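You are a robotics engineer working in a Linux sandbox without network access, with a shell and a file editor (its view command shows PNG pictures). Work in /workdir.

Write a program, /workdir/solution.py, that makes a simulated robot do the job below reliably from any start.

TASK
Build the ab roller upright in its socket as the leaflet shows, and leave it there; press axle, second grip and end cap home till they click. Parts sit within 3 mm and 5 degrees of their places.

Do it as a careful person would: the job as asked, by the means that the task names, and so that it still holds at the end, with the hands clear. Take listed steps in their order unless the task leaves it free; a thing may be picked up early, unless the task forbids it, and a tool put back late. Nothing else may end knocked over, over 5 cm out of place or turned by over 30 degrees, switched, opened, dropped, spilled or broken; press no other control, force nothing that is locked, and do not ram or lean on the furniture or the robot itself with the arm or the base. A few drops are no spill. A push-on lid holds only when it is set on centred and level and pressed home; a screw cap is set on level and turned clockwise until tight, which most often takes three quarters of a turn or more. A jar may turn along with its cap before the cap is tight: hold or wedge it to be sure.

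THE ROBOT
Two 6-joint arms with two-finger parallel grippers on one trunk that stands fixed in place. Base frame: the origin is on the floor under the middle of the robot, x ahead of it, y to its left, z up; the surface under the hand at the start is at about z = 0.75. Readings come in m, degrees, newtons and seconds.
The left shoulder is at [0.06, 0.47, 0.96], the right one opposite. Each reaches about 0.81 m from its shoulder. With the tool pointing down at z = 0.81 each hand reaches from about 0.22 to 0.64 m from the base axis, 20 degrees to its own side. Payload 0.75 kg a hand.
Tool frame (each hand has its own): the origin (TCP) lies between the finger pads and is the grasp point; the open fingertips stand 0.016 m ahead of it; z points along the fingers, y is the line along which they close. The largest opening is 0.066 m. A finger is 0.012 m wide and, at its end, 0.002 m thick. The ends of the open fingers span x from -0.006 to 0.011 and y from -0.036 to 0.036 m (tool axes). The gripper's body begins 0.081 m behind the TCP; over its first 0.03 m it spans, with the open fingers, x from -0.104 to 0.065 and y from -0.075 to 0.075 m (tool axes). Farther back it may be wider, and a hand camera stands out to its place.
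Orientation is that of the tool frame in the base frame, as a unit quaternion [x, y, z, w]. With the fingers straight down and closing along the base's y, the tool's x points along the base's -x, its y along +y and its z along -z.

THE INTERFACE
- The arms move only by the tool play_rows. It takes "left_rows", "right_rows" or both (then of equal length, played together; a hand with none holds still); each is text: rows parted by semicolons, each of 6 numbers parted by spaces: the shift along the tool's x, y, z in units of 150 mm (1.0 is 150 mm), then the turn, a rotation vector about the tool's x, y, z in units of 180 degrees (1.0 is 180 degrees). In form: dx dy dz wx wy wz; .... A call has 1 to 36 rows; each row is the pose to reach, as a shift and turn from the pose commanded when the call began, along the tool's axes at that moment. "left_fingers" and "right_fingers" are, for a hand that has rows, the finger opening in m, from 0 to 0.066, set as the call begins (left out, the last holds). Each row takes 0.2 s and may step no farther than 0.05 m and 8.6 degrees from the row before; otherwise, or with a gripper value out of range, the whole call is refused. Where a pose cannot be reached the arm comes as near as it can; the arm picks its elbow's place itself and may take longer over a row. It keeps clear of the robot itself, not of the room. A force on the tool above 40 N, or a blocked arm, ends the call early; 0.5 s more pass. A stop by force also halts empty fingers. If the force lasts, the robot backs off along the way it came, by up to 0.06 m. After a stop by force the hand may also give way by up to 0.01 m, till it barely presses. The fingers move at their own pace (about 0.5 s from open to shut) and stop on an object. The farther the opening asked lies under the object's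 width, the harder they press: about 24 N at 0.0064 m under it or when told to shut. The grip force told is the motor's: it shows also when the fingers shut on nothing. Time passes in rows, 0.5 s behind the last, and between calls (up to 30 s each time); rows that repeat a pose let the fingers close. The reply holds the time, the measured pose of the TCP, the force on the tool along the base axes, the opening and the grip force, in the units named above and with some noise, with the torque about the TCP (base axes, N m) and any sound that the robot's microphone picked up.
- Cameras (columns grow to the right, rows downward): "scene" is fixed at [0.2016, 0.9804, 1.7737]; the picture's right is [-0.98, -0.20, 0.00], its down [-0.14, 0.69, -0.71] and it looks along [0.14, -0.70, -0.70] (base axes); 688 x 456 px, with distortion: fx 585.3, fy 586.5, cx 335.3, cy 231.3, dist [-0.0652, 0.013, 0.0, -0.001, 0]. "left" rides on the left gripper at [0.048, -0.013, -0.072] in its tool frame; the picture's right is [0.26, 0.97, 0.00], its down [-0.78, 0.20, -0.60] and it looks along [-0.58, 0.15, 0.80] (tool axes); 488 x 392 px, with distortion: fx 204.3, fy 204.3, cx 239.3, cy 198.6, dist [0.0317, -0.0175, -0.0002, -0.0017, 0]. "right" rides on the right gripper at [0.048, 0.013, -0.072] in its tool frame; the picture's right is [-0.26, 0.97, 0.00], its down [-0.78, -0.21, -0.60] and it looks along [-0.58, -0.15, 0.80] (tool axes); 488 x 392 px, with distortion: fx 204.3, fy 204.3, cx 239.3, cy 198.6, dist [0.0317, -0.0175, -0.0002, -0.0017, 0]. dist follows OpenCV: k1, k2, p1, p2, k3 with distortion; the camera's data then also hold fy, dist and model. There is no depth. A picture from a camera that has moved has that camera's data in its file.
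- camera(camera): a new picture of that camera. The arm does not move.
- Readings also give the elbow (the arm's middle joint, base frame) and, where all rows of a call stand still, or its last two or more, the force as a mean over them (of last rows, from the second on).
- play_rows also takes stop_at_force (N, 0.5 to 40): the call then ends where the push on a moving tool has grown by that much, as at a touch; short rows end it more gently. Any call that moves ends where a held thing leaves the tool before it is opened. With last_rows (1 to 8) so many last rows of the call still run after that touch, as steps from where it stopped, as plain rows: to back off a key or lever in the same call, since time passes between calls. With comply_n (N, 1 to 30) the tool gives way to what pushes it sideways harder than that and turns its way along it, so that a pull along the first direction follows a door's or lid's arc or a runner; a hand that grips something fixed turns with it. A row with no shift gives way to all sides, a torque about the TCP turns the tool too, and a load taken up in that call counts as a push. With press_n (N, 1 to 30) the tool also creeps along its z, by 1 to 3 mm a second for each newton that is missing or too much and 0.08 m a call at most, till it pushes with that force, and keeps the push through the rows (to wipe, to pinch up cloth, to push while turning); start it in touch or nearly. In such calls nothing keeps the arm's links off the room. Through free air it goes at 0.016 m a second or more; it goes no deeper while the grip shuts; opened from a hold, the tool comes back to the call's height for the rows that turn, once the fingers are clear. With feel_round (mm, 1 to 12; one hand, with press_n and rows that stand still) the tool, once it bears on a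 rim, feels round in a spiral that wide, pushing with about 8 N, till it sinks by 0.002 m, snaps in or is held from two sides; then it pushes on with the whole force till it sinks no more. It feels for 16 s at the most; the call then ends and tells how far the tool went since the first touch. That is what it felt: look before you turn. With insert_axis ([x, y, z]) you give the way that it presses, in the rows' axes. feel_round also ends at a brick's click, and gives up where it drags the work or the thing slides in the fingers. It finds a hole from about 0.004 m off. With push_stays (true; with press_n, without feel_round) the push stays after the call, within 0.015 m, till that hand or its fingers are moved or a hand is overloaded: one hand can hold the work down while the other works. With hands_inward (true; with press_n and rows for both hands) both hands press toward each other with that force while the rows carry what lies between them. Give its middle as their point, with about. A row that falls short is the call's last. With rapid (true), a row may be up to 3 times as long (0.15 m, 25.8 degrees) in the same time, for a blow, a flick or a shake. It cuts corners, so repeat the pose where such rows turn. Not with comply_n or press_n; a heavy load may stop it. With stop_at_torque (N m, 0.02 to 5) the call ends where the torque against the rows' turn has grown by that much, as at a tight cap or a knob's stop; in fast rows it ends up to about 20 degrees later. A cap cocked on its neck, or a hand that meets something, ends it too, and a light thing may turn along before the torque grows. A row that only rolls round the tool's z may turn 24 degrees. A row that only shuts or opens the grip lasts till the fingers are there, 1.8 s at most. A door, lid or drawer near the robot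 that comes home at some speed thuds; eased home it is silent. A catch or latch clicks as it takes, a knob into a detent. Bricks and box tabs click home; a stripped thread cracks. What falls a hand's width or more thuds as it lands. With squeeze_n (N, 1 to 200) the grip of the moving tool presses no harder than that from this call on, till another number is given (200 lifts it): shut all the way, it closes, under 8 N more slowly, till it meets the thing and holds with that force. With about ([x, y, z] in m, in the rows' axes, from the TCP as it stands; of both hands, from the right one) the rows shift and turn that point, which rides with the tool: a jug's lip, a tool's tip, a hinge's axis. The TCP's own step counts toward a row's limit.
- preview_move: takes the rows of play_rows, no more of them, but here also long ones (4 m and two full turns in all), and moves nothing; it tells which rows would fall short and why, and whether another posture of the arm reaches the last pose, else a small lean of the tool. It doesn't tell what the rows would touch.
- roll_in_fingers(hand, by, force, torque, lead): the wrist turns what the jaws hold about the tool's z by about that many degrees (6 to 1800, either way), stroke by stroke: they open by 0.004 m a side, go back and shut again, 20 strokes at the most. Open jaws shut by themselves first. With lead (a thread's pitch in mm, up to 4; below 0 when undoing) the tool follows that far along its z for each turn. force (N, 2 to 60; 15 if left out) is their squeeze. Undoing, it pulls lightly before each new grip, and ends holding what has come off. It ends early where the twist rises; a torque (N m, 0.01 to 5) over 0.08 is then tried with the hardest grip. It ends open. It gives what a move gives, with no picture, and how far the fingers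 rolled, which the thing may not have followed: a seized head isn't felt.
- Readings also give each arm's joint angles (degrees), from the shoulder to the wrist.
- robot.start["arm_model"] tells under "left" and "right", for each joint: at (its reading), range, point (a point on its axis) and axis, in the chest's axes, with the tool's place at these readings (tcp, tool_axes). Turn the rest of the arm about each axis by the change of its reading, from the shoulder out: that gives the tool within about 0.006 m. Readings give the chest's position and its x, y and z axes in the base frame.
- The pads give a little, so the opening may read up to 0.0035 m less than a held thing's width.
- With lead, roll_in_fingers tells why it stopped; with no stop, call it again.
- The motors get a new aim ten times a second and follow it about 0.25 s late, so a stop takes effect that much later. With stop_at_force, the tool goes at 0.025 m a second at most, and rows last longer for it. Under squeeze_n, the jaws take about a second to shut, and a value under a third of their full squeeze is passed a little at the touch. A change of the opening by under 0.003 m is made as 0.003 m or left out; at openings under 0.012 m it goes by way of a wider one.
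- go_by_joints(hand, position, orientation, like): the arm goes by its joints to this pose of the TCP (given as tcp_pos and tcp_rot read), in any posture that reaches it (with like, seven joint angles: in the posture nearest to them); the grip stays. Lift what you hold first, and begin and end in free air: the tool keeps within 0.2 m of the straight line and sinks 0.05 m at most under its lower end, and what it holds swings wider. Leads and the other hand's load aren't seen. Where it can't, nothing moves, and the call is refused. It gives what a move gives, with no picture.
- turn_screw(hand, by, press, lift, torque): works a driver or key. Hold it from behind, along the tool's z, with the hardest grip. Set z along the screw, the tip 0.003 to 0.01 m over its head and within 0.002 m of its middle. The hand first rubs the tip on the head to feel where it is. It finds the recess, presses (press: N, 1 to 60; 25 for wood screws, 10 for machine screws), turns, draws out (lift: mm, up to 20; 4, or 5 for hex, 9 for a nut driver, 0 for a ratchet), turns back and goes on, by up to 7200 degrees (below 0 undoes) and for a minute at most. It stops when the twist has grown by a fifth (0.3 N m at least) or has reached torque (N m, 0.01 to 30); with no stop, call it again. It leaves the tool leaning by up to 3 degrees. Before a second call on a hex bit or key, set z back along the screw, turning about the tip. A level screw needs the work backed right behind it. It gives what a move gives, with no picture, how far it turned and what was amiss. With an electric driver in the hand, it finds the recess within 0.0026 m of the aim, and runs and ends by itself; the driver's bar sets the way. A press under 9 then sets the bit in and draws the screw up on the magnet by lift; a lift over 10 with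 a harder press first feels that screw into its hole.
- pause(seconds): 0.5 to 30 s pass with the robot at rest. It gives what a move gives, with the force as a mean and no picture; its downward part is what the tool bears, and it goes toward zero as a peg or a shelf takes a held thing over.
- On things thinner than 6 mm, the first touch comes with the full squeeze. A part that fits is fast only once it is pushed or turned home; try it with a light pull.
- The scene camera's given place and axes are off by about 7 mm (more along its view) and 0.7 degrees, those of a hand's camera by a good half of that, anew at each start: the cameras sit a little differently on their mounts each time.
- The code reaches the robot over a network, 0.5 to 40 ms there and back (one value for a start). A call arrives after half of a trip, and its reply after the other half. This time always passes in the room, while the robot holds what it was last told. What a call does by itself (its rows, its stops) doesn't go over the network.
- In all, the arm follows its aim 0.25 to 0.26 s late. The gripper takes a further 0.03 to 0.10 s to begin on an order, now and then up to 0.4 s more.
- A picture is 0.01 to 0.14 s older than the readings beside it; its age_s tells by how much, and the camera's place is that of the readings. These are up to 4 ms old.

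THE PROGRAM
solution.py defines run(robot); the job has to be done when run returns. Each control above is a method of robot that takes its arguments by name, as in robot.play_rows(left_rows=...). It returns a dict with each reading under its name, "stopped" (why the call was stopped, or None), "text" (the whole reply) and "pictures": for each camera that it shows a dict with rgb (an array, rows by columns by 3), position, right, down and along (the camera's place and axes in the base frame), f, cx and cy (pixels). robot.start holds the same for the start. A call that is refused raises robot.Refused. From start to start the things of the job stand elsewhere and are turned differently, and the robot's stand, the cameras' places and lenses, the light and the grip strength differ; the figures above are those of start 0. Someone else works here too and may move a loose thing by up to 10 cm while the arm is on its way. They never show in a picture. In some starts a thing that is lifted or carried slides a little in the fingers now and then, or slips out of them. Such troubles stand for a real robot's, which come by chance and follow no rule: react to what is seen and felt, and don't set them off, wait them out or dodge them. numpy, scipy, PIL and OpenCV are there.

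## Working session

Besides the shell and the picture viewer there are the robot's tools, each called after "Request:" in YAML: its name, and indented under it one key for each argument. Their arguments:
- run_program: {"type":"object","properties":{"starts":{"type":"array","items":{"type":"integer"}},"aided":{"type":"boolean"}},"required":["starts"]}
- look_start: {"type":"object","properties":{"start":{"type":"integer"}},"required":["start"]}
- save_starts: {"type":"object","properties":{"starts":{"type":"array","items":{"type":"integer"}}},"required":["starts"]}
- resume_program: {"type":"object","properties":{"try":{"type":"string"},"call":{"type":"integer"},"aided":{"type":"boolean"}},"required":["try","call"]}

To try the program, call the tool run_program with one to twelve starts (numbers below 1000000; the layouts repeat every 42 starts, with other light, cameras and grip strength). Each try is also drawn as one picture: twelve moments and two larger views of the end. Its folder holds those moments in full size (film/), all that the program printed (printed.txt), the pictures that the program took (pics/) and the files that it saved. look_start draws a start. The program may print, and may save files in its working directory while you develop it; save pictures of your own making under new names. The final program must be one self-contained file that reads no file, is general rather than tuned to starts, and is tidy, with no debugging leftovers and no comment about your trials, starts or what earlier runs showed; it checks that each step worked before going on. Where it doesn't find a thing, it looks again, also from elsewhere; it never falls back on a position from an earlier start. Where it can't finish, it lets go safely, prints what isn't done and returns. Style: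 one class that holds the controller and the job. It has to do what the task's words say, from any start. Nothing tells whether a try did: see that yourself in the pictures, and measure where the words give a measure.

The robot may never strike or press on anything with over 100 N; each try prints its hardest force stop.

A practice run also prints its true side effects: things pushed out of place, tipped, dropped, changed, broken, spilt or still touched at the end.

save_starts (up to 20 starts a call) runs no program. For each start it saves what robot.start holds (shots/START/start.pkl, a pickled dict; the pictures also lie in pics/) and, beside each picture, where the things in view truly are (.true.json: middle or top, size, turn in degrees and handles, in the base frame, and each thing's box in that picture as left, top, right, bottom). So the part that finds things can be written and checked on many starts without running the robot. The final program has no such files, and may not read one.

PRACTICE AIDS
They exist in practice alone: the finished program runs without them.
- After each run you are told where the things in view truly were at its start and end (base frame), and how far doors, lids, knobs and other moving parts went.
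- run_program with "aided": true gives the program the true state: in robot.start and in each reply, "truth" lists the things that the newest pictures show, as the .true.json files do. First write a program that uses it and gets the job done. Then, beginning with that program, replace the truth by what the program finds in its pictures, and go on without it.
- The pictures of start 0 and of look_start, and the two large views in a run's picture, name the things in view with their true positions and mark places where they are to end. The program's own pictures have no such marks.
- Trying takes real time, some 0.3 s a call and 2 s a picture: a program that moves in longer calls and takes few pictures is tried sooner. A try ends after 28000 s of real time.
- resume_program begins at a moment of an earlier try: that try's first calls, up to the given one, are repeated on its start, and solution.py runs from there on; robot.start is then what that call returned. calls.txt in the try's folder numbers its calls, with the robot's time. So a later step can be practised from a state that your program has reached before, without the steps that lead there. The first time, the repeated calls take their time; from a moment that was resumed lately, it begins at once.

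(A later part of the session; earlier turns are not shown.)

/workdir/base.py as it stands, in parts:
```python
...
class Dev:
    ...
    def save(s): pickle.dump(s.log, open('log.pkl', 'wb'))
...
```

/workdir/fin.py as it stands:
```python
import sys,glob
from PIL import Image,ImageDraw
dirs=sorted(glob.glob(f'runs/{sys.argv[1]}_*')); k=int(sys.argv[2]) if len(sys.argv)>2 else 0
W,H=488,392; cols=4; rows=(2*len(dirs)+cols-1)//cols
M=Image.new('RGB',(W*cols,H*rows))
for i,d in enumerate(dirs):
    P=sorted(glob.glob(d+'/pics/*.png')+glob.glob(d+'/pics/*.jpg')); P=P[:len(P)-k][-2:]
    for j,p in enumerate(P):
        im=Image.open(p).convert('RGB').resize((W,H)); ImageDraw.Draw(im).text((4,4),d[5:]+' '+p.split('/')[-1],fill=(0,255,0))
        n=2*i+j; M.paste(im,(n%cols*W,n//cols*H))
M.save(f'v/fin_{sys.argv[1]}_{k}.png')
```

View /workdir/v/fin_027_0.png

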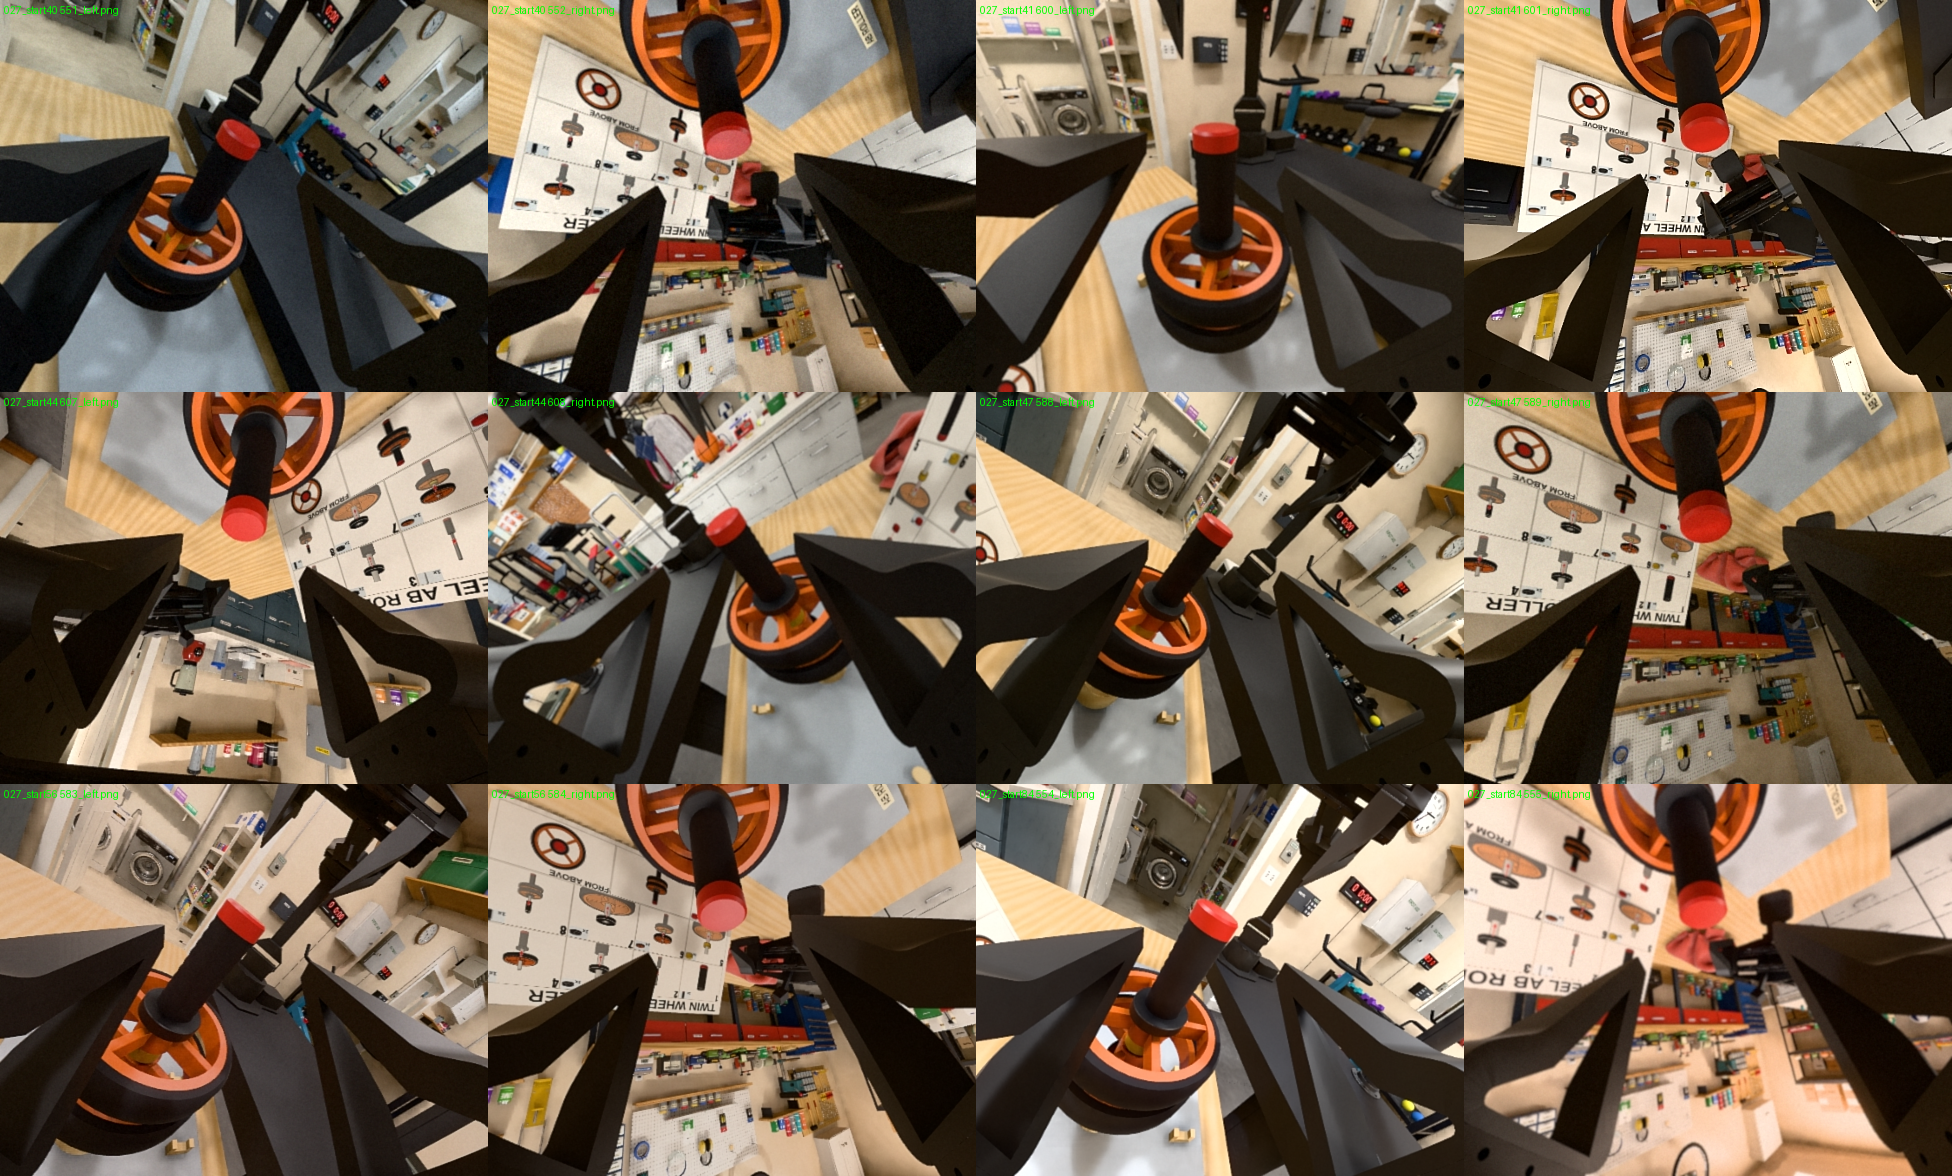

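```bash
cd /workdir && cat > mo.py <<'E'
import sys
from PIL import Image,ImageDraw
out,P=sys.argv[1],sys.argv[2:]; W,H=488,392; cols=4
M=Image.new('RGB',(W*min(cols,len(P)),H*((len(P)+cols-1)//cols)))
for n,p in enumerate(P):
    im=Image.open(p).convert('RGB').resize((W,H)); ImageDraw.Draw(im).text((4,4),p[5:].replace('pics/',''),fill=(0,255,0)); M.paste(im,(n%cols*W,n//cols*H))
M.save(out)
E
p=runs/027_start41/pics; python mo.py v/m41.png $p/{238,240,242,244,263,265,267,270}_right.png
for s in 47 56; do paste <(ls runs/027_start$s/pics/*.png | xargs -n1 basename | grep -v ^000) <(grep camera runs/027_start$s/calls.txt | awk '{print $2}') | awk '$2>400 && $2<830 {printf "%s@%d ", $1, $2}' | sed 's/.png//g'; echo; done
```

```text
171_right@401 173_right@402 184_left@427 185_right@427 188_left@429 191_left@439 192_right@439 196_left@443 197_right@443 206_left@458 207_right@458 215_left@483 217_left@486 219_left@489 221_left@491 225_right@506 227_right@511 229_right@515 231_right@519 236_right@542 240_right@559 245_right@578 247_right@579 268_left@626 270_left@628 288_right@666 290_right@667 302_left@700 303_right@700 305_left@703 310_left@722 311_right@722 316_left@727 317_right@727 328_left@743 329_right@743 336_right@770 338_right@772 351_left@799 352_right@799 354_left@801 359_left@819 360_right@819 364_left@823 365_right@823 
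170_left@403 172_left@407 174_left@410 176_left@413 180_right@424 182_right@428 184_right@432 187_right@438 192_right@455 194_right@456 207_left@488 208_right@488 210_left@491 214_left@508 215_right@508 219_left@511 220_right@511 228_left@525 229_right@525 234_left@543 236_left@546 238_left@551 240_left@555 243_right@565 246_right@568 248_right@572 250_right@575 253_right@590 255_right@593 260_right@614 262_right@615 282_left@667 284_left@668 305_right@717 307_right@718 317_left@743 318_right@743 321_left@746 325_left@759 326_right@759 330_left@763 331_right@763 339_left@777 340_right@777 349_right@808 351_right@809 
```

View /workdir/v/m41.png

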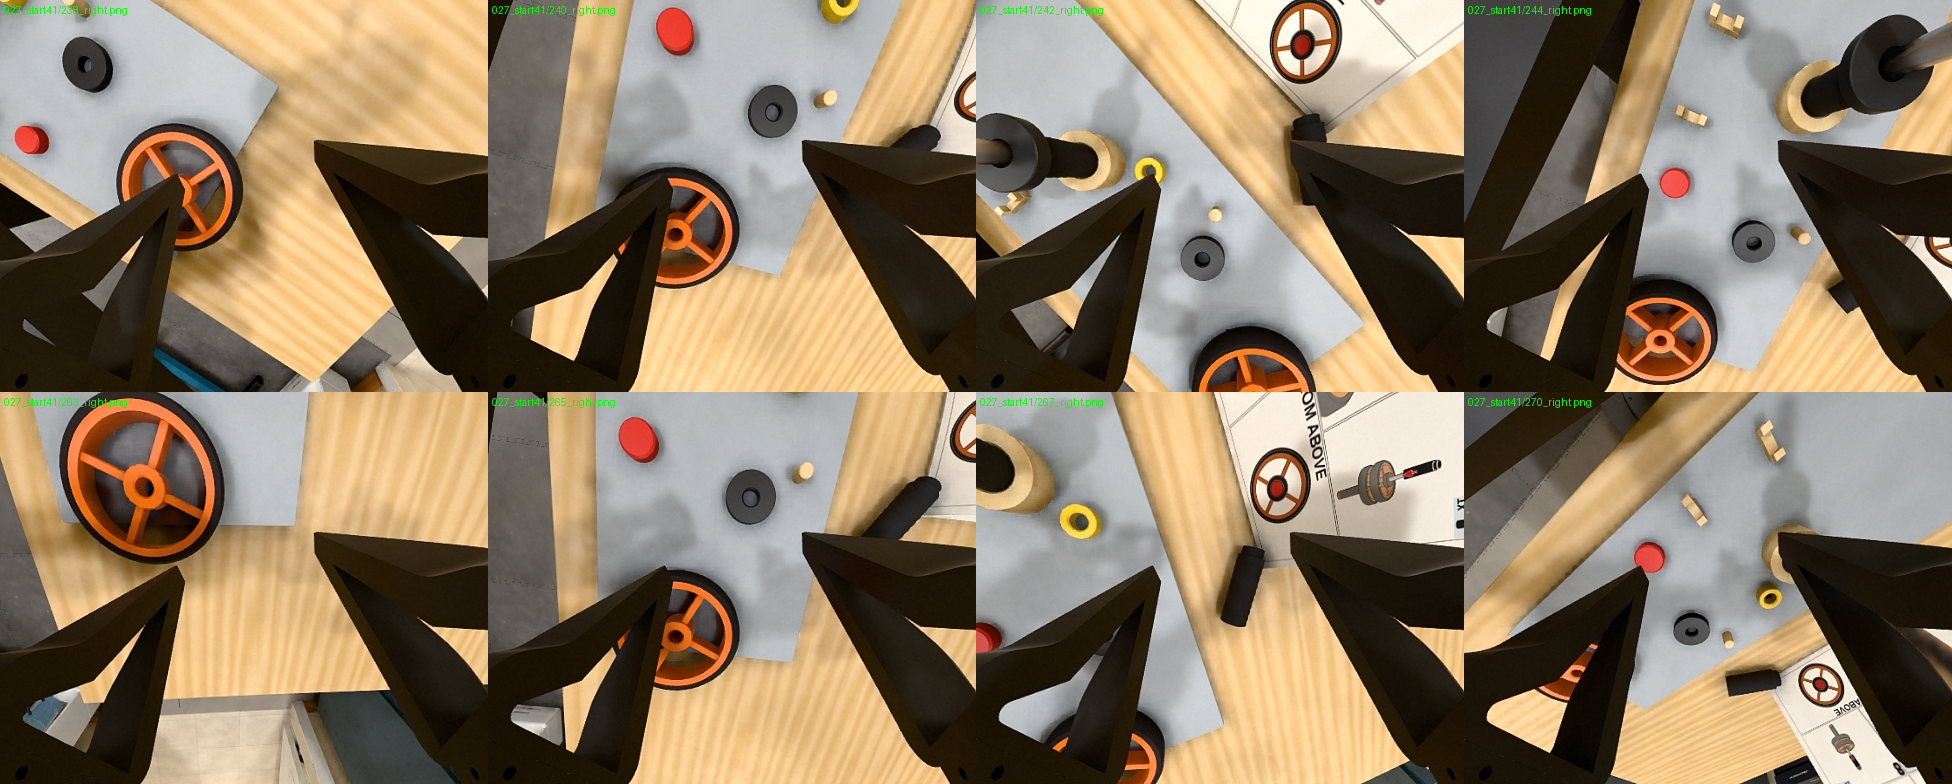

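```bash
cd /workdir && python mo.py v/g.png runs/027_start47/pics/{206_left,207_right}.png runs/027_start56/pics/{228_left,229_right}.png
```

```text
(no output)
```

View /workdir/v/g.png

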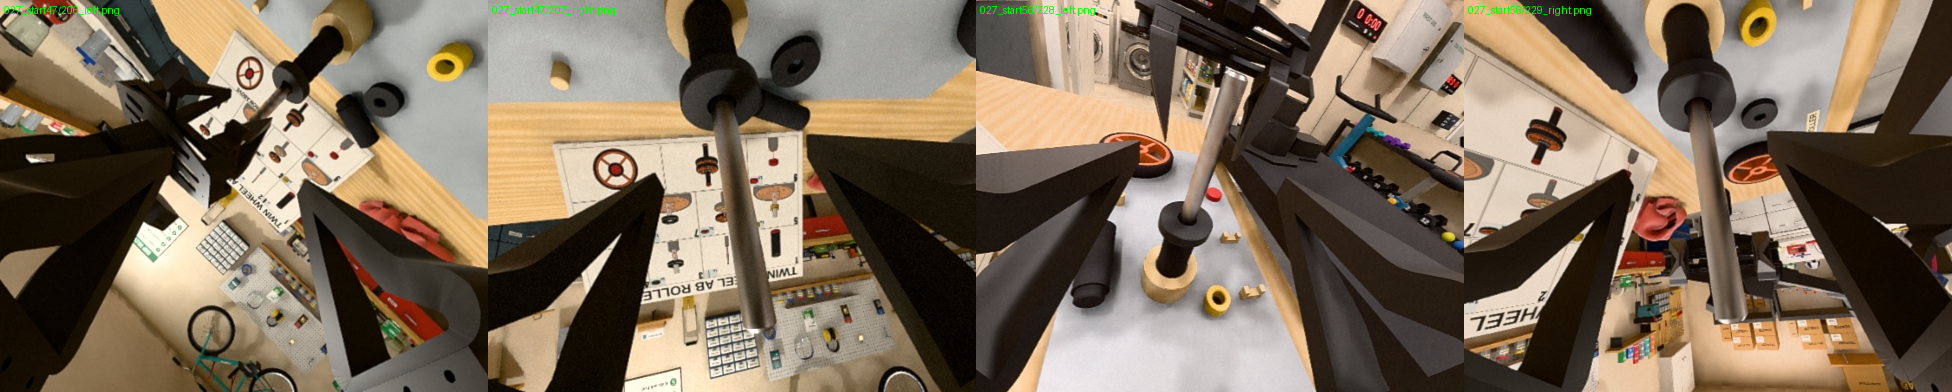

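Request:
run_program:
  starts: [1031,2476,3915,5208,7743,12860,40517,90321]

```text
start 1031: the program ran to its end; ended at 1469 s after 610 calls; force stops 0; side effects: none; picture: runs/028_start1031/film.png
truly, at the start (base frame, m): hand guard middle [0.357, 0.21, 0.768], turned -80.0 degrees; roller wheel middle [0.268, 0.375, 0.776], turned -27.0 degrees; wheel spacer middle [0.303, 0.151, 0.77], turned -66.0 degrees; roller wheel middle [0.365, -0.252, 0.776], turned -32.0 degrees; hand guard middle [0.3, 0.014, 0.768], turned -104.0 degrees; roller axle middle [0.217, 0.083, 0.78], turned -170.0 degrees; bare roller grip middle [0.497, 0.141, 0.766], turned -153.0 degrees; grip end cap middle [0.239, -0.07, 0.769], turned -55.0 degrees; capped roller grip middle [0.327, 0.098, 0.812], turned -80.0 degrees; ab roller board middle [0.307, 0.094, 0.773], turned -80.0 degrees; ab roller leaflet middle [0.638, 0.092, 0.883], turned -70.0 degrees
truly, at the end (base frame, m): hand guard middle [0.327, 0.098, 0.952], turned 36.0 degrees; roller wheel middle [0.327, 0.098, 0.888], turned 100.0 degrees; wheel spacer middle [0.327, 0.097, 0.91], turned -65.0 degrees; roller wheel middle [0.327, 0.097, 0.932], turned -80.0 degrees; bare roller grip middle [0.327, 0.097, 1.008], turned 119.0 degrees; grip end cap middle [0.327, 0.097, 1.053], turned -160.0 degrees
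Mishap: the left arm stopped short: stopped in row 7 (left hand): the held thing left the tool; the commanded pose is now the measured one.
Mishap: the spacer is not where it was.
The roller is built and stands in its socket.

start 2476: the program ran to its end; ended at 1177 s after 502 calls; force stops 0; side effects: none; picture: runs/028_start2476/film.png
truly, at the start (base frame, m): hand guard middle [0.321, -0.223, 0.768], turned 19.0 degrees; roller wheel middle [0.308, 0.233, 0.776], turned 54.0 degrees; wheel spacer middle [0.308, 0.034, 0.77], turned 90.0 degrees; roller wheel middle [0.449, -0.37, 0.776], turned 58.0 degrees; hand guard middle [0.362, -0.108, 0.768], turned 137.0 degrees; roller axle middle [0.244, -0.035, 0.78], turned -177.0 degrees; bare roller grip middle [0.49, -0.002, 0.766], turned 8.0 degrees; grip end cap middle [0.23, -0.254, 0.769], turned -2.0 degrees; capped roller grip middle [0.355, -0.035, 0.812], turned -87.0 degrees; ab roller board middle [0.335, -0.036, 0.773], turned -87.0 degrees; ab roller leaflet middle [0.645, 0.057, 0.883], turned -85.0 degrees
truly, at the end (base frame, m): hand guard middle [0.355, -0.035, 0.952], turned -74.0 degrees; roller wheel middle [0.354, -0.034, 0.888], turned -86.0 degrees; wheel spacer middle [0.354, -0.035, 0.91], turned 124.0 degrees; roller wheel middle [0.354, -0.035, 0.932], turned -176.0 degrees; hand guard middle [0.355, -0.035, 0.868], turned 60.0 degrees; bare roller grip middle [0.354, -0.035, 1.008], turned 159.0 degrees; grip end cap middle [0.354, -0.035, 1.053], turned -82.0 degrees
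The roller is built and stands in its socket.

start 3915: the program ran to its end; ended at 1191 s after 512 calls; force stops 0; side effects: none; picture: runs/028_start3915/film.png
truly, at the start (base frame, m): hand guard middle [0.45, 0.175, 0.768], turned -85.0 degrees; roller wheel middle [0.342, 0.351, 0.776], turned -8.0 degrees; wheel spacer middle [0.391, 0.132, 0.77], turned 35.0 degrees; roller wheel middle [0.387, -0.247, 0.776], turned 98.0 degrees; hand guard middle [0.413, -0.072, 0.768], turned 77.0 degrees; roller axle middle [0.298, 0.063, 0.78], turned -175.0 degrees; bare roller grip middle [0.553, -0.13, 0.775], turned -54.0 degrees; grip end cap middle [0.325, -0.063, 0.769], turned -177.0 degrees; capped roller grip middle [0.409, 0.067, 0.812], turned -85.0 degrees; ab roller board middle [0.389, 0.065, 0.773], turned -85.0 degrees; ab roller leaflet middle [0.722, 0.153, 0.883], turned -97.0 degrees
truly, at the end (base frame, m): hand guard middle [0.409, 0.067, 0.868], turned 20.0 degrees; roller wheel middle [0.409, 0.067, 0.888], turned 4.0 degrees; wheel spacer middle [0.409, 0.066, 0.91], turned -75.0 degrees; roller wheel middle [0.409, 0.066, 0.932], turned -88.0 degrees; hand guard middle [0.408, 0.067, 0.952], turned 42.0 degrees; bare roller grip middle [0.409, 0.067, 1.008], turned 97.0 degrees; grip end cap middle [0.409, 0.067, 1.053], turned 123.0 degrees
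The roller is built and stands in its socket.

start 5208: the program ran to its end; ended at 1181 s after 520 calls; force stops 0; side effects: none; picture: runs/028_start5208/film.png
truly, at the start (base frame, m): hand guard middle [0.529, 0.064, 0.768], turned -100.0 degrees; roller wheel middle [0.525, 0.311, 0.776], turned 61.0 degrees; wheel spacer middle [0.405, -0.015, 0.77], turned 20.0 degrees; roller wheel middle [0.433, -0.368, 0.776], turned -169.0 degrees; hand guard middle [0.398, -0.135, 0.768], turned -122.0 degrees; roller axle middle [0.353, -0.006, 0.78], turned 170.0 degrees; bare roller grip middle [0.576, -0.092, 0.775], turned 69.0 degrees; grip end cap middle [0.329, -0.196, 0.769], turned 61.0 degrees; capped roller grip middle [0.461, -0.031, 0.812], turned -100.0 degrees; ab roller board middle [0.441, -0.027, 0.773], turned -100.0 degrees
truly, at the end (base frame, m): roller wheel middle [0.461, -0.031, 0.932], turned 129.0 degrees; wheel spacer middle [0.461, -0.032, 0.91], turned 53.0 degrees; roller wheel middle [0.461, -0.031, 0.888], turned -12.0 degrees; hand guard middle [0.461, -0.031, 0.952], turned -157.0 degrees; bare roller grip middle [0.461, -0.031, 1.008], turned 40.0 degrees; grip end cap middle [0.461, -0.031, 1.053], turned -54.0 degrees
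The roller is built and stands in its socket.

start 7743: the program ran to its end; ended at 1089 s after 476 calls; force stops 0; side effects: none; picture: runs/028_start7743/film.png
truly, at the start (base frame, m): hand guard middle [0.405, 0.036, 0.768], turned -82.0 degrees; roller wheel middle [0.303, 0.213, 0.776], turned -163.0 degrees; wheel spacer middle [0.316, -0.152, 0.77], turned -142.0 degrees; roller wheel middle [0.498, -0.364, 0.776], turned -80.0 degrees; hand guard middle [0.376, -0.229, 0.768], turned -96.0 degrees; roller axle middle [0.259, -0.085, 0.78], turned -172.0 degrees; bare roller grip middle [0.57, -0.049, 0.766], turned 24.0 degrees; grip end cap middle [0.291, -0.225, 0.769], turned -55.0 degrees; capped roller grip middle [0.369, -0.075, 0.812], turned -82.0 degrees; ab roller board middle [0.349, -0.078, 0.773], turned -82.0 degrees; ab roller leaflet middle [0.683, 0.003, 0.883], turned -77.0 degrees
truly, at the end (base frame, m): roller wheel middle [0.369, -0.074, 0.888], turned -82.0 degrees; wheel spacer middle [0.37, -0.075, 0.91], turned -135.0 degrees; roller wheel middle [0.369, -0.075, 0.932], turned 7.0 degrees; hand guard middle [0.369, -0.075, 0.952], turned 162.0 degrees; bare roller grip middle [0.369, -0.075, 1.008], turned -131.0 degrees; grip end cap middle [0.369, -0.075, 1.053], turned -152.0 degrees
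The roller is built and stands in its socket.

start 12860: the program ran to its end; ended at 1191 s after 524 calls; force stops 0; side effects: none; picture: runs/028_start12860/film.png
truly, at the start (base frame, m): hand guard middle [0.496, 0.118, 0.768], turned -92.0 degrees; roller wheel middle [0.423, 0.327, 0.776], turned 116.0 degrees; wheel spacer middle [0.379, -0.023, 0.77], turned -140.0 degrees; roller wheel middle [0.436, -0.325, 0.776], turned 26.0 degrees; hand guard middle [0.415, -0.09, 0.768], turned -92.0 degrees; roller axle middle [0.332, 0.023, 0.78], turned 178.0 degrees; bare roller grip middle [0.531, -0.113, 0.778], turned -170.0 degrees; grip end cap middle [0.37, -0.153, 0.769], turned 150.0 degrees; capped roller grip middle [0.443, 0.014, 0.812], turned -92.0 degrees; ab roller board middle [0.423, 0.015, 0.773], turned -92.0 degrees; ab roller leaflet middle [0.727, -0.107, 0.883], turned -106.0 degrees
truly, at the end (base frame, m): hand guard middle [0.442, 0.014, 0.952], turned -23.0 degrees; roller wheel middle [0.442, 0.014, 0.888], turned -1.0 degrees; wheel spacer middle [0.443, 0.014, 0.91], turned 134.0 degrees; roller wheel middle [0.442, 0.014, 0.932], turned -2.0 degrees; hand guard middle [0.442, 0.014, 0.868], turned -138.0 degrees; bare roller grip middle [0.442, 0.014, 1.008], turned 88.0 degrees; grip end cap middle [0.442, 0.014, 1.053], turned 36.0 degrees
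The roller is built and stands in its socket.

start 40517: the program ran to its end; ended at 1069 s after 474 calls; force stops 0; side effects: none; picture: runs/028_start40517/film.png
truly, at the start (base frame, m): hand guard middle [0.478, -0.05, 0.768], turned 164.0 degrees; roller wheel middle [0.516, 0.18, 0.776], turned 91.0 degrees; wheel spacer middle [0.414, -0.011, 0.77], turned 110.0 degrees; roller wheel middle [0.421, -0.406, 0.776], turned 21.0 degrees; hand guard middle [0.405, -0.234, 0.768], turned 66.0 degrees; roller axle middle [0.316, -0.09, 0.78], turned 174.0 degrees; bare roller grip middle [0.49, -0.196, 0.778], turned 4.0 degrees; grip end cap middle [0.28, -0.288, 0.769], turned 37.0 degrees; capped roller grip middle [0.426, -0.106, 0.812], turned -96.0 degrees; ab roller board middle [0.406, -0.104, 0.773], turned -96.0 degrees
truly, at the end (base frame, m): hand guard middle [0.426, -0.106, 0.868], turned -171.0 degrees; roller wheel middle [0.425, -0.105, 0.888], turned 124.0 degrees; wheel spacer middle [0.426, -0.105, 0.91], turned 175.0 degrees; roller wheel middle [0.425, -0.106, 0.932], turned -7.0 degrees; hand guard middle [0.425, -0.106, 0.952], turned -30.0 degrees; bare roller grip middle [0.426, -0.106, 1.008], turned 75.0 degrees; grip end cap middle [0.426, -0.106, 1.053], turned -58.0 degrees
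The roller is built and stands in its socket.

start 90321: the program ran to its end; ended at 1123 s after 494 calls; force stops 0; side effects: none; picture: runs/028_start90321/film.png
truly, at the start (base frame, m): hand guard middle [0.516, 0.102, 0.768], turned 4.0 degrees; roller wheel middle [0.444, 0.369, 0.776], turned -129.0 degrees; wheel spacer middle [0.412, 0.111, 0.77], turned -60.0 degrees; roller wheel middle [0.488, -0.247, 0.776], turned 101.0 degrees; hand guard middle [0.443, -0.093, 0.768], turned -118.0 degrees; roller axle middle [0.356, 0.02, 0.78], turned -172.0 degrees; bare roller grip middle [0.661, -0.058, 0.766], turned -140.0 degrees; grip end cap middle [0.359, -0.174, 0.769], turned 113.0 degrees; capped roller grip middle [0.466, 0.031, 0.812], turned -82.0 degrees; ab roller board middle [0.446, 0.028, 0.773], turned -82.0 degrees
truly, at the end (base frame, m): hand guard middle [0.466, 0.032, 0.868], turned 28.0 degrees; roller wheel middle [0.466, 0.032, 0.932], turned -82.0 degrees; wheel spacer middle [0.466, 0.031, 0.91], turned -41.0 degrees; roller wheel middle [0.466, 0.031, 0.888], turned -132.0 degrees; hand guard middle [0.466, 0.032, 0.952], turned 153.0 degrees; bare roller grip middle [0.466, 0.032, 1.008], turned -158.0 degrees; grip end cap middle [0.466, 0.032, 1.053], turned 126.0 degrees
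The roller is built and stands in its socket.
```

```bash
cd /workdir; python fin.py 028; for s in 1031 5208 7743; do paste <(ls runs/028_start$s/pics/*.png | xargs -n1 basename | grep -v ^000) <(grep camera runs/028_start$s/calls.txt | awk '{print $2}') | awk -v s=$s '$2>240 && $2<(s==1031?1100:520) {printf "%s@%d ", $1, $2}' | sed 's/.png//g'; echo; done; grep go_by runs/028_start1031/calls.txt
```

```text
105_left@278 107_left@281 114_right@302 116_right@304 130_left@335 131_right@336 133_left@338 137_left@351 138_right@351 144_left@357 145_right@357 158_left@373 159_right@373 167_right@398 169_right@400 182_left@431 183_right@432 185_left@434 190_left@450 191_right@450 195_left@454 196_right@454 205_left@468 206_right@468 211_left@487 213_left@490 216_left@493 220_left@500 223_right@512 225_right@517 228_right@521 230_right@524 233_left@543 235_left@546 242_left@571 244_left@573 260_left@600 262_left@604 264_left@608 268_left@613 271_right@623 273_right@626 275_right@628 277_right@632 282_left@657 286_left@671 293_left@696 295_left@698 315_left@752 317_left@754 341_left@815 343_left@816 356_left@849 357_right@849 359_right@851 365_left@868 366_right@869 370_left@873 371_right@873 380_left@889 381_right@889 391_left@919 399_left@937 401_left@940 403_left@942 407_left@950 412_right@961 414_right@964 416_right@966 420_right@978 426_right@1002 428_right@1003 437_left@1025 438_right@1025 440_left@1027 443_left@1034 444_right@1034 453_left@1043 454_right@1043 461_left@1055 462_right@1055 470_right@1080 472_right@1081 
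107_right@277 109_right@284 114_right@301 116_right@302 129_left@330 130_right@330 132_left@332 137_left@344 138_right@344 144_left@350 145_right@350 162_left@370 163_right@370 196_left@437 197_right@437 204_left@461 206_left@463 216_left@484 217_right@484 219_right@486 222_left@498 223_right@498 226_left@501 227_right@501 237_left@516 238_right@516 
102_right@241 106_right@249 108_right@253 112_right@296 114_right@298 119_right@313 121_right@314 133_left@343 134_right@343 136_left@345 141_left@358 142_right@358 149_left@365 150_right@365 163_left@381 164_right@381 172_left@405 174_left@407 184_left@428 185_right@428 187_right@430 191_left@437 192_right@437 198_left@443 199_right@443 207_left@457 208_right@457 214_left@476 216_left@479 218_left@482 221_left@487 226_right@502 228_right@507 230_right@510 232_right@515 
1 0.8 s go_by_joints
2 1.5 s go_by_joints
211 581.6 s go_by_joints
218 595.7 s go_by_joints
219 596.5 s go_by_joints
349 933.6 s go_by_joints
350 934.4 s go_by_joints
```

View /workdir/runs/028_start1031/film.png

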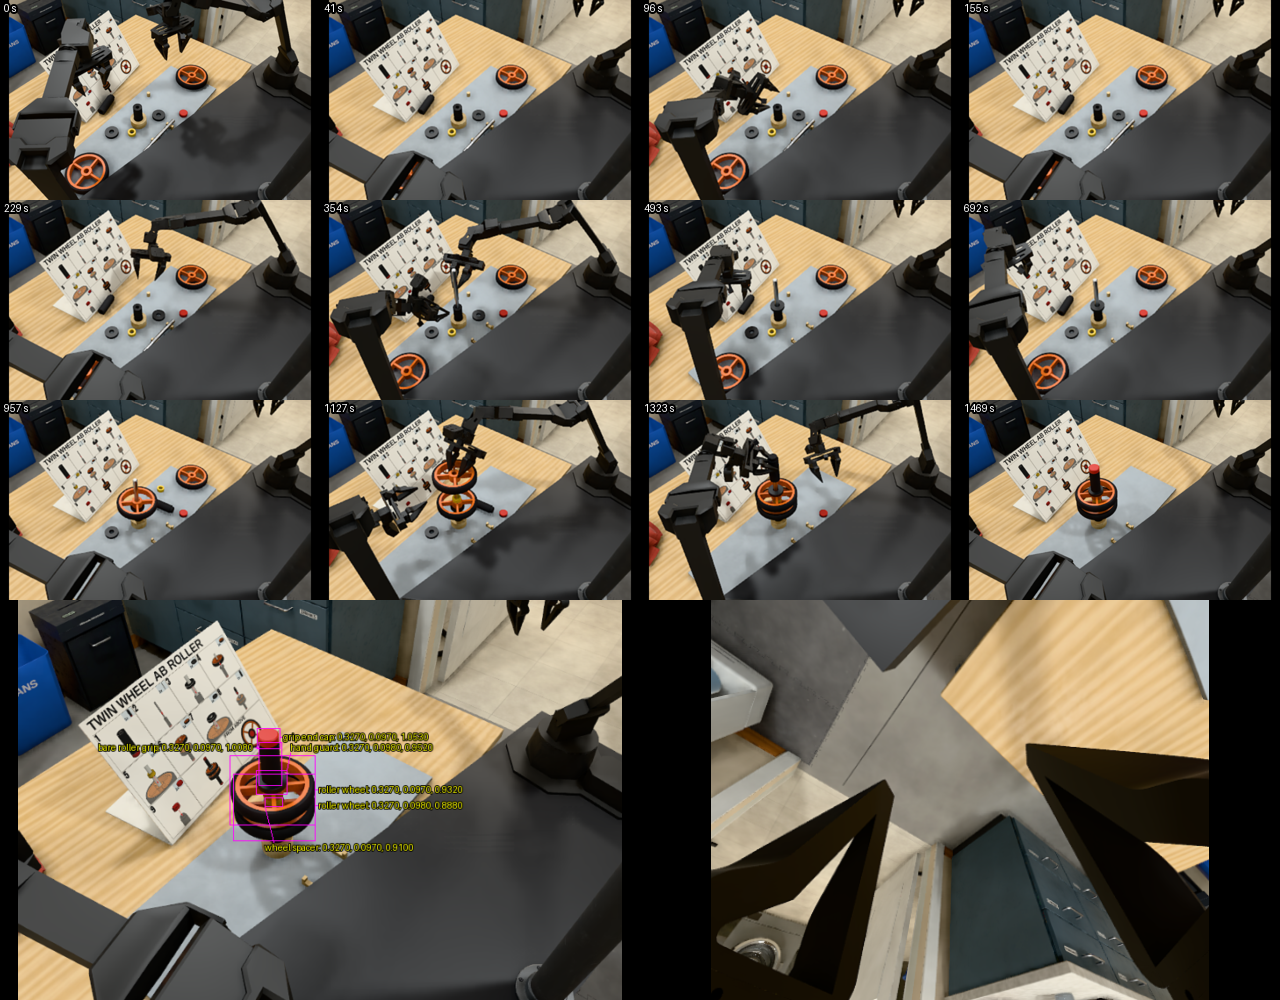

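View /workdir/v/fin_028_0.png

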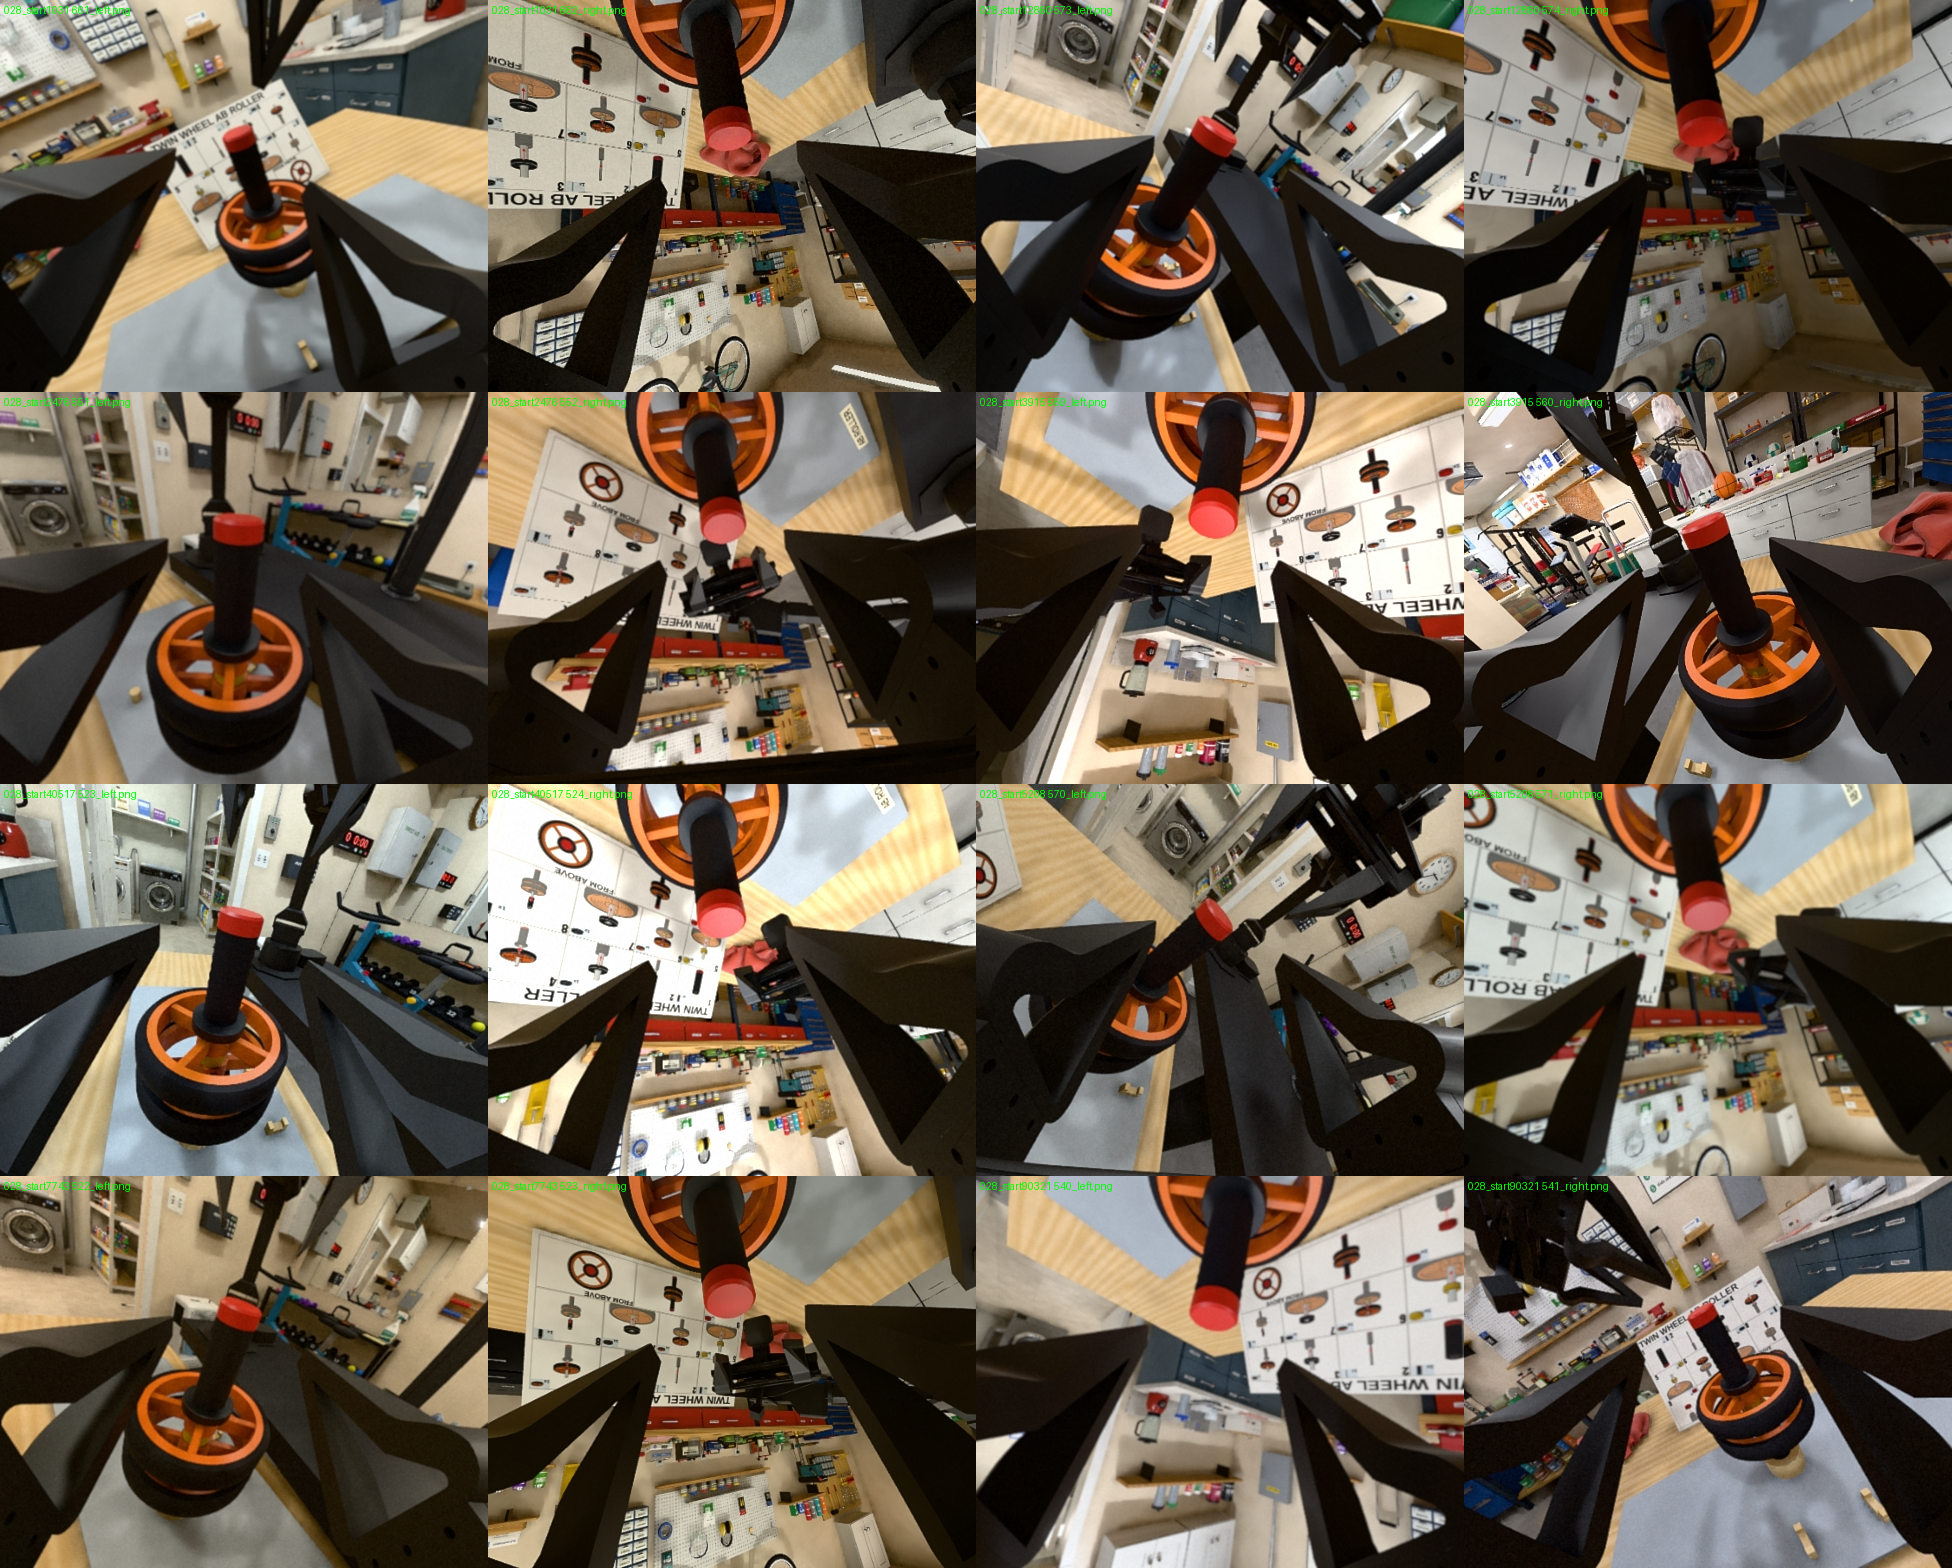

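```bash
cd /workdir && ls runs/027_start56/pics/*.png | xargs -n1 basename | awk -F_ '$1>140 && $1<190' | tr '\n' ' '; a=runs/028_start1031/pics; b=runs/027_start56/pics; h=$(ls $b/*.png | awk -F/ '{split($4,x,"_"); if (x[1]+0<170) print}' | tail -1); python mo.py v/m.png $a/{242,244,264,391}_left.png runs/028_start5208/pics/{237_left,238_right}.png runs/028_start7743/pics/{207_left,208_right}.png $h $b/192_right.png $a/343_left.png $a/426_right.png; ls runs/027_start56/film; cmp solution.py runs/028_start1031/solution.py && cmp solution.py runs/027_start40/solution.py && echo unchanged; grep -n "#" solution.py | grep -i "start [0-9]\|trial\|run [0-9]\|debug\|todo"; grep -c "^class " solution.py; grep -n "^import\|^from\|print(" solution.py
```

```text
148_left.png 149_right.png 160_right.png 170_left.png 172_left.png 174_left.png 176_left.png 180_right.png 182_right.png 184_right.png 187_right.png 00_0s.png
01_40s.png
02_74s.png
03_125s.png
04_192s.png
05_281s.png
06_398s.png
07_511s.png
08_708s.png
09_975s.png
10_1085s.png
11_1251s.png
unchanged
1
8:from itertools import product
9:from types import SimpleNamespace as Record
11:import cv2
12:import numpy as np
13:from scipy.spatial.distance import cdist
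14:from scipy.spatial.transform import Rotation
1646:            print(f"Mishap: {mishap}.")
1661:            print("Not done. Still to be fitted:", ", ".join(kind for kind, _ in self.steps))
1663:            print("Not done. The roller is built, but leans in its socket.")
1665:            print("The roller is built and stands in its socket.")
```

View /workdir/v/m.png

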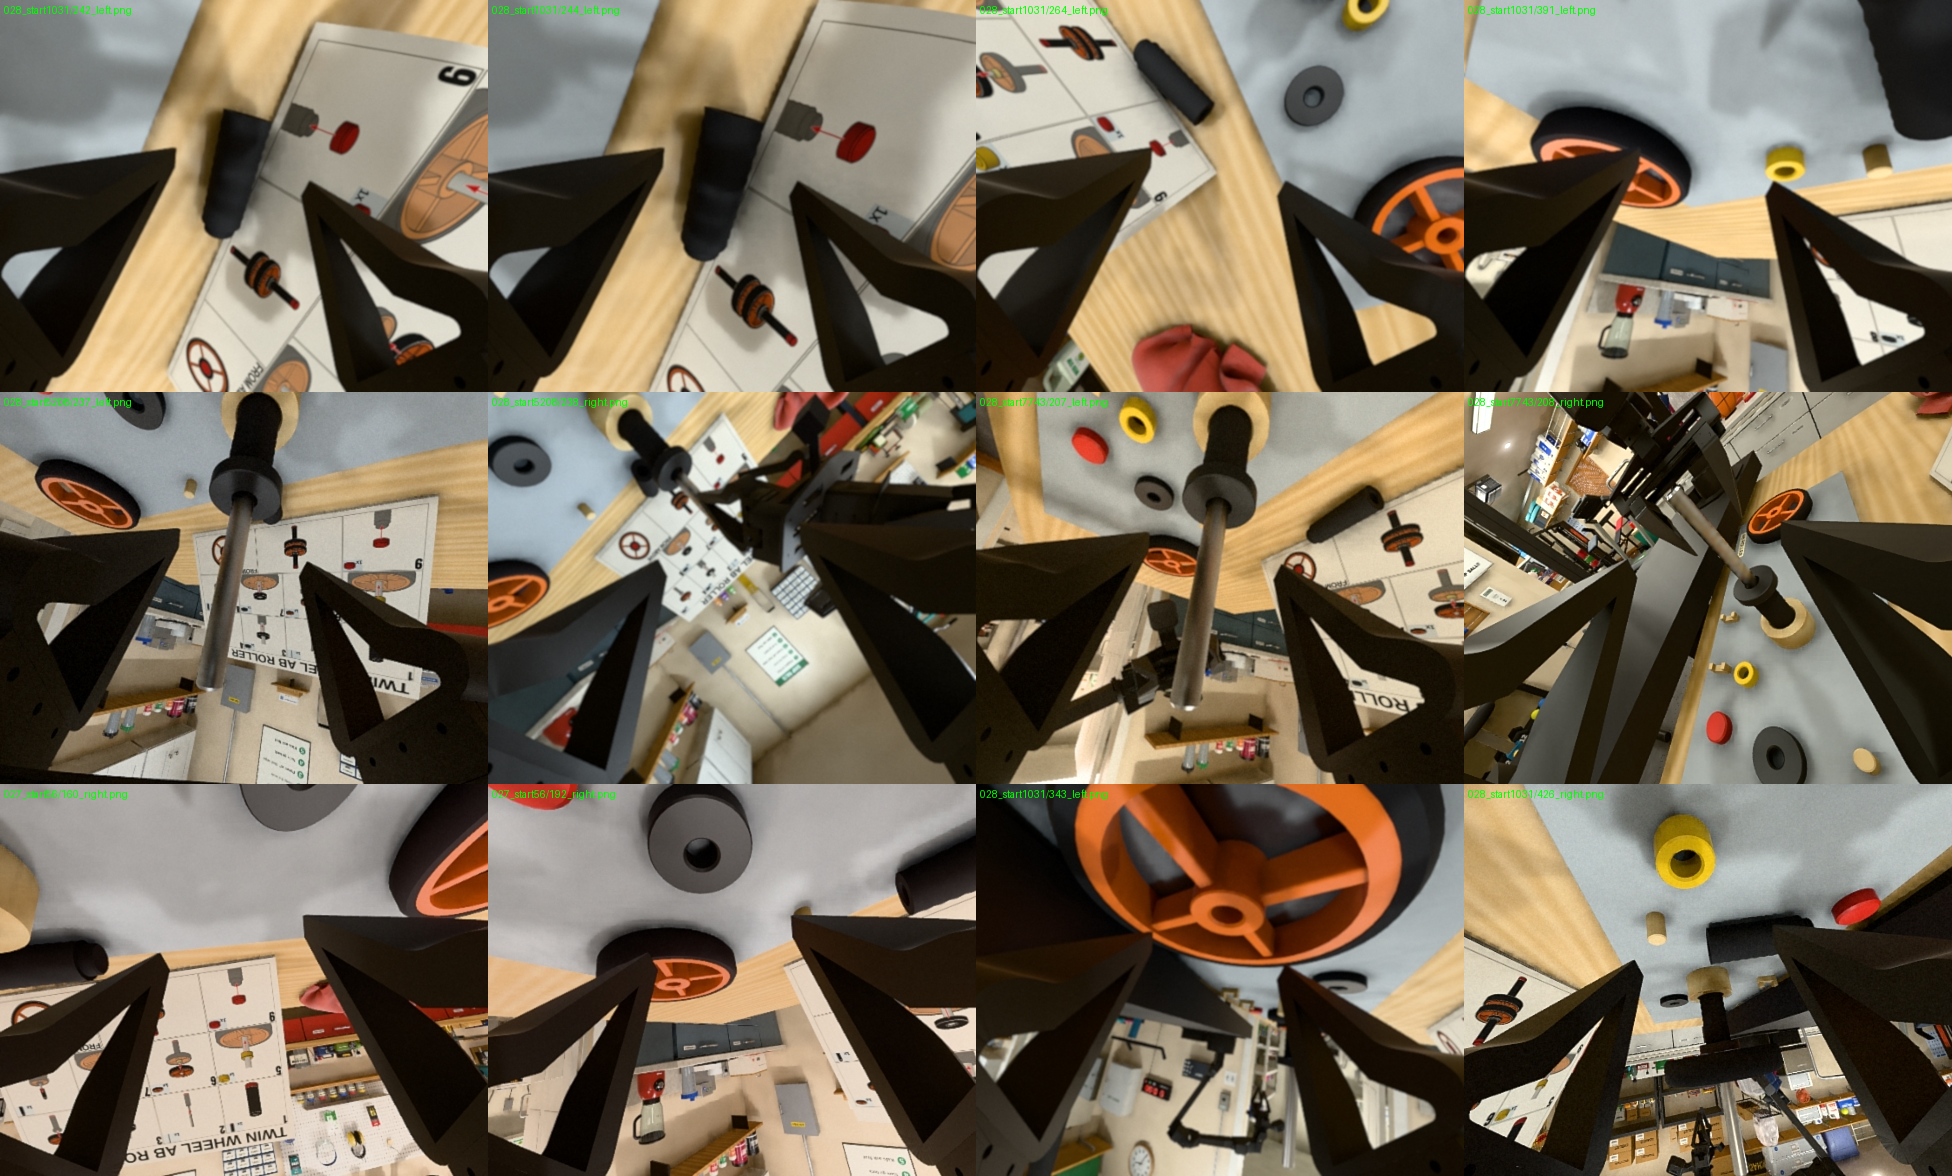

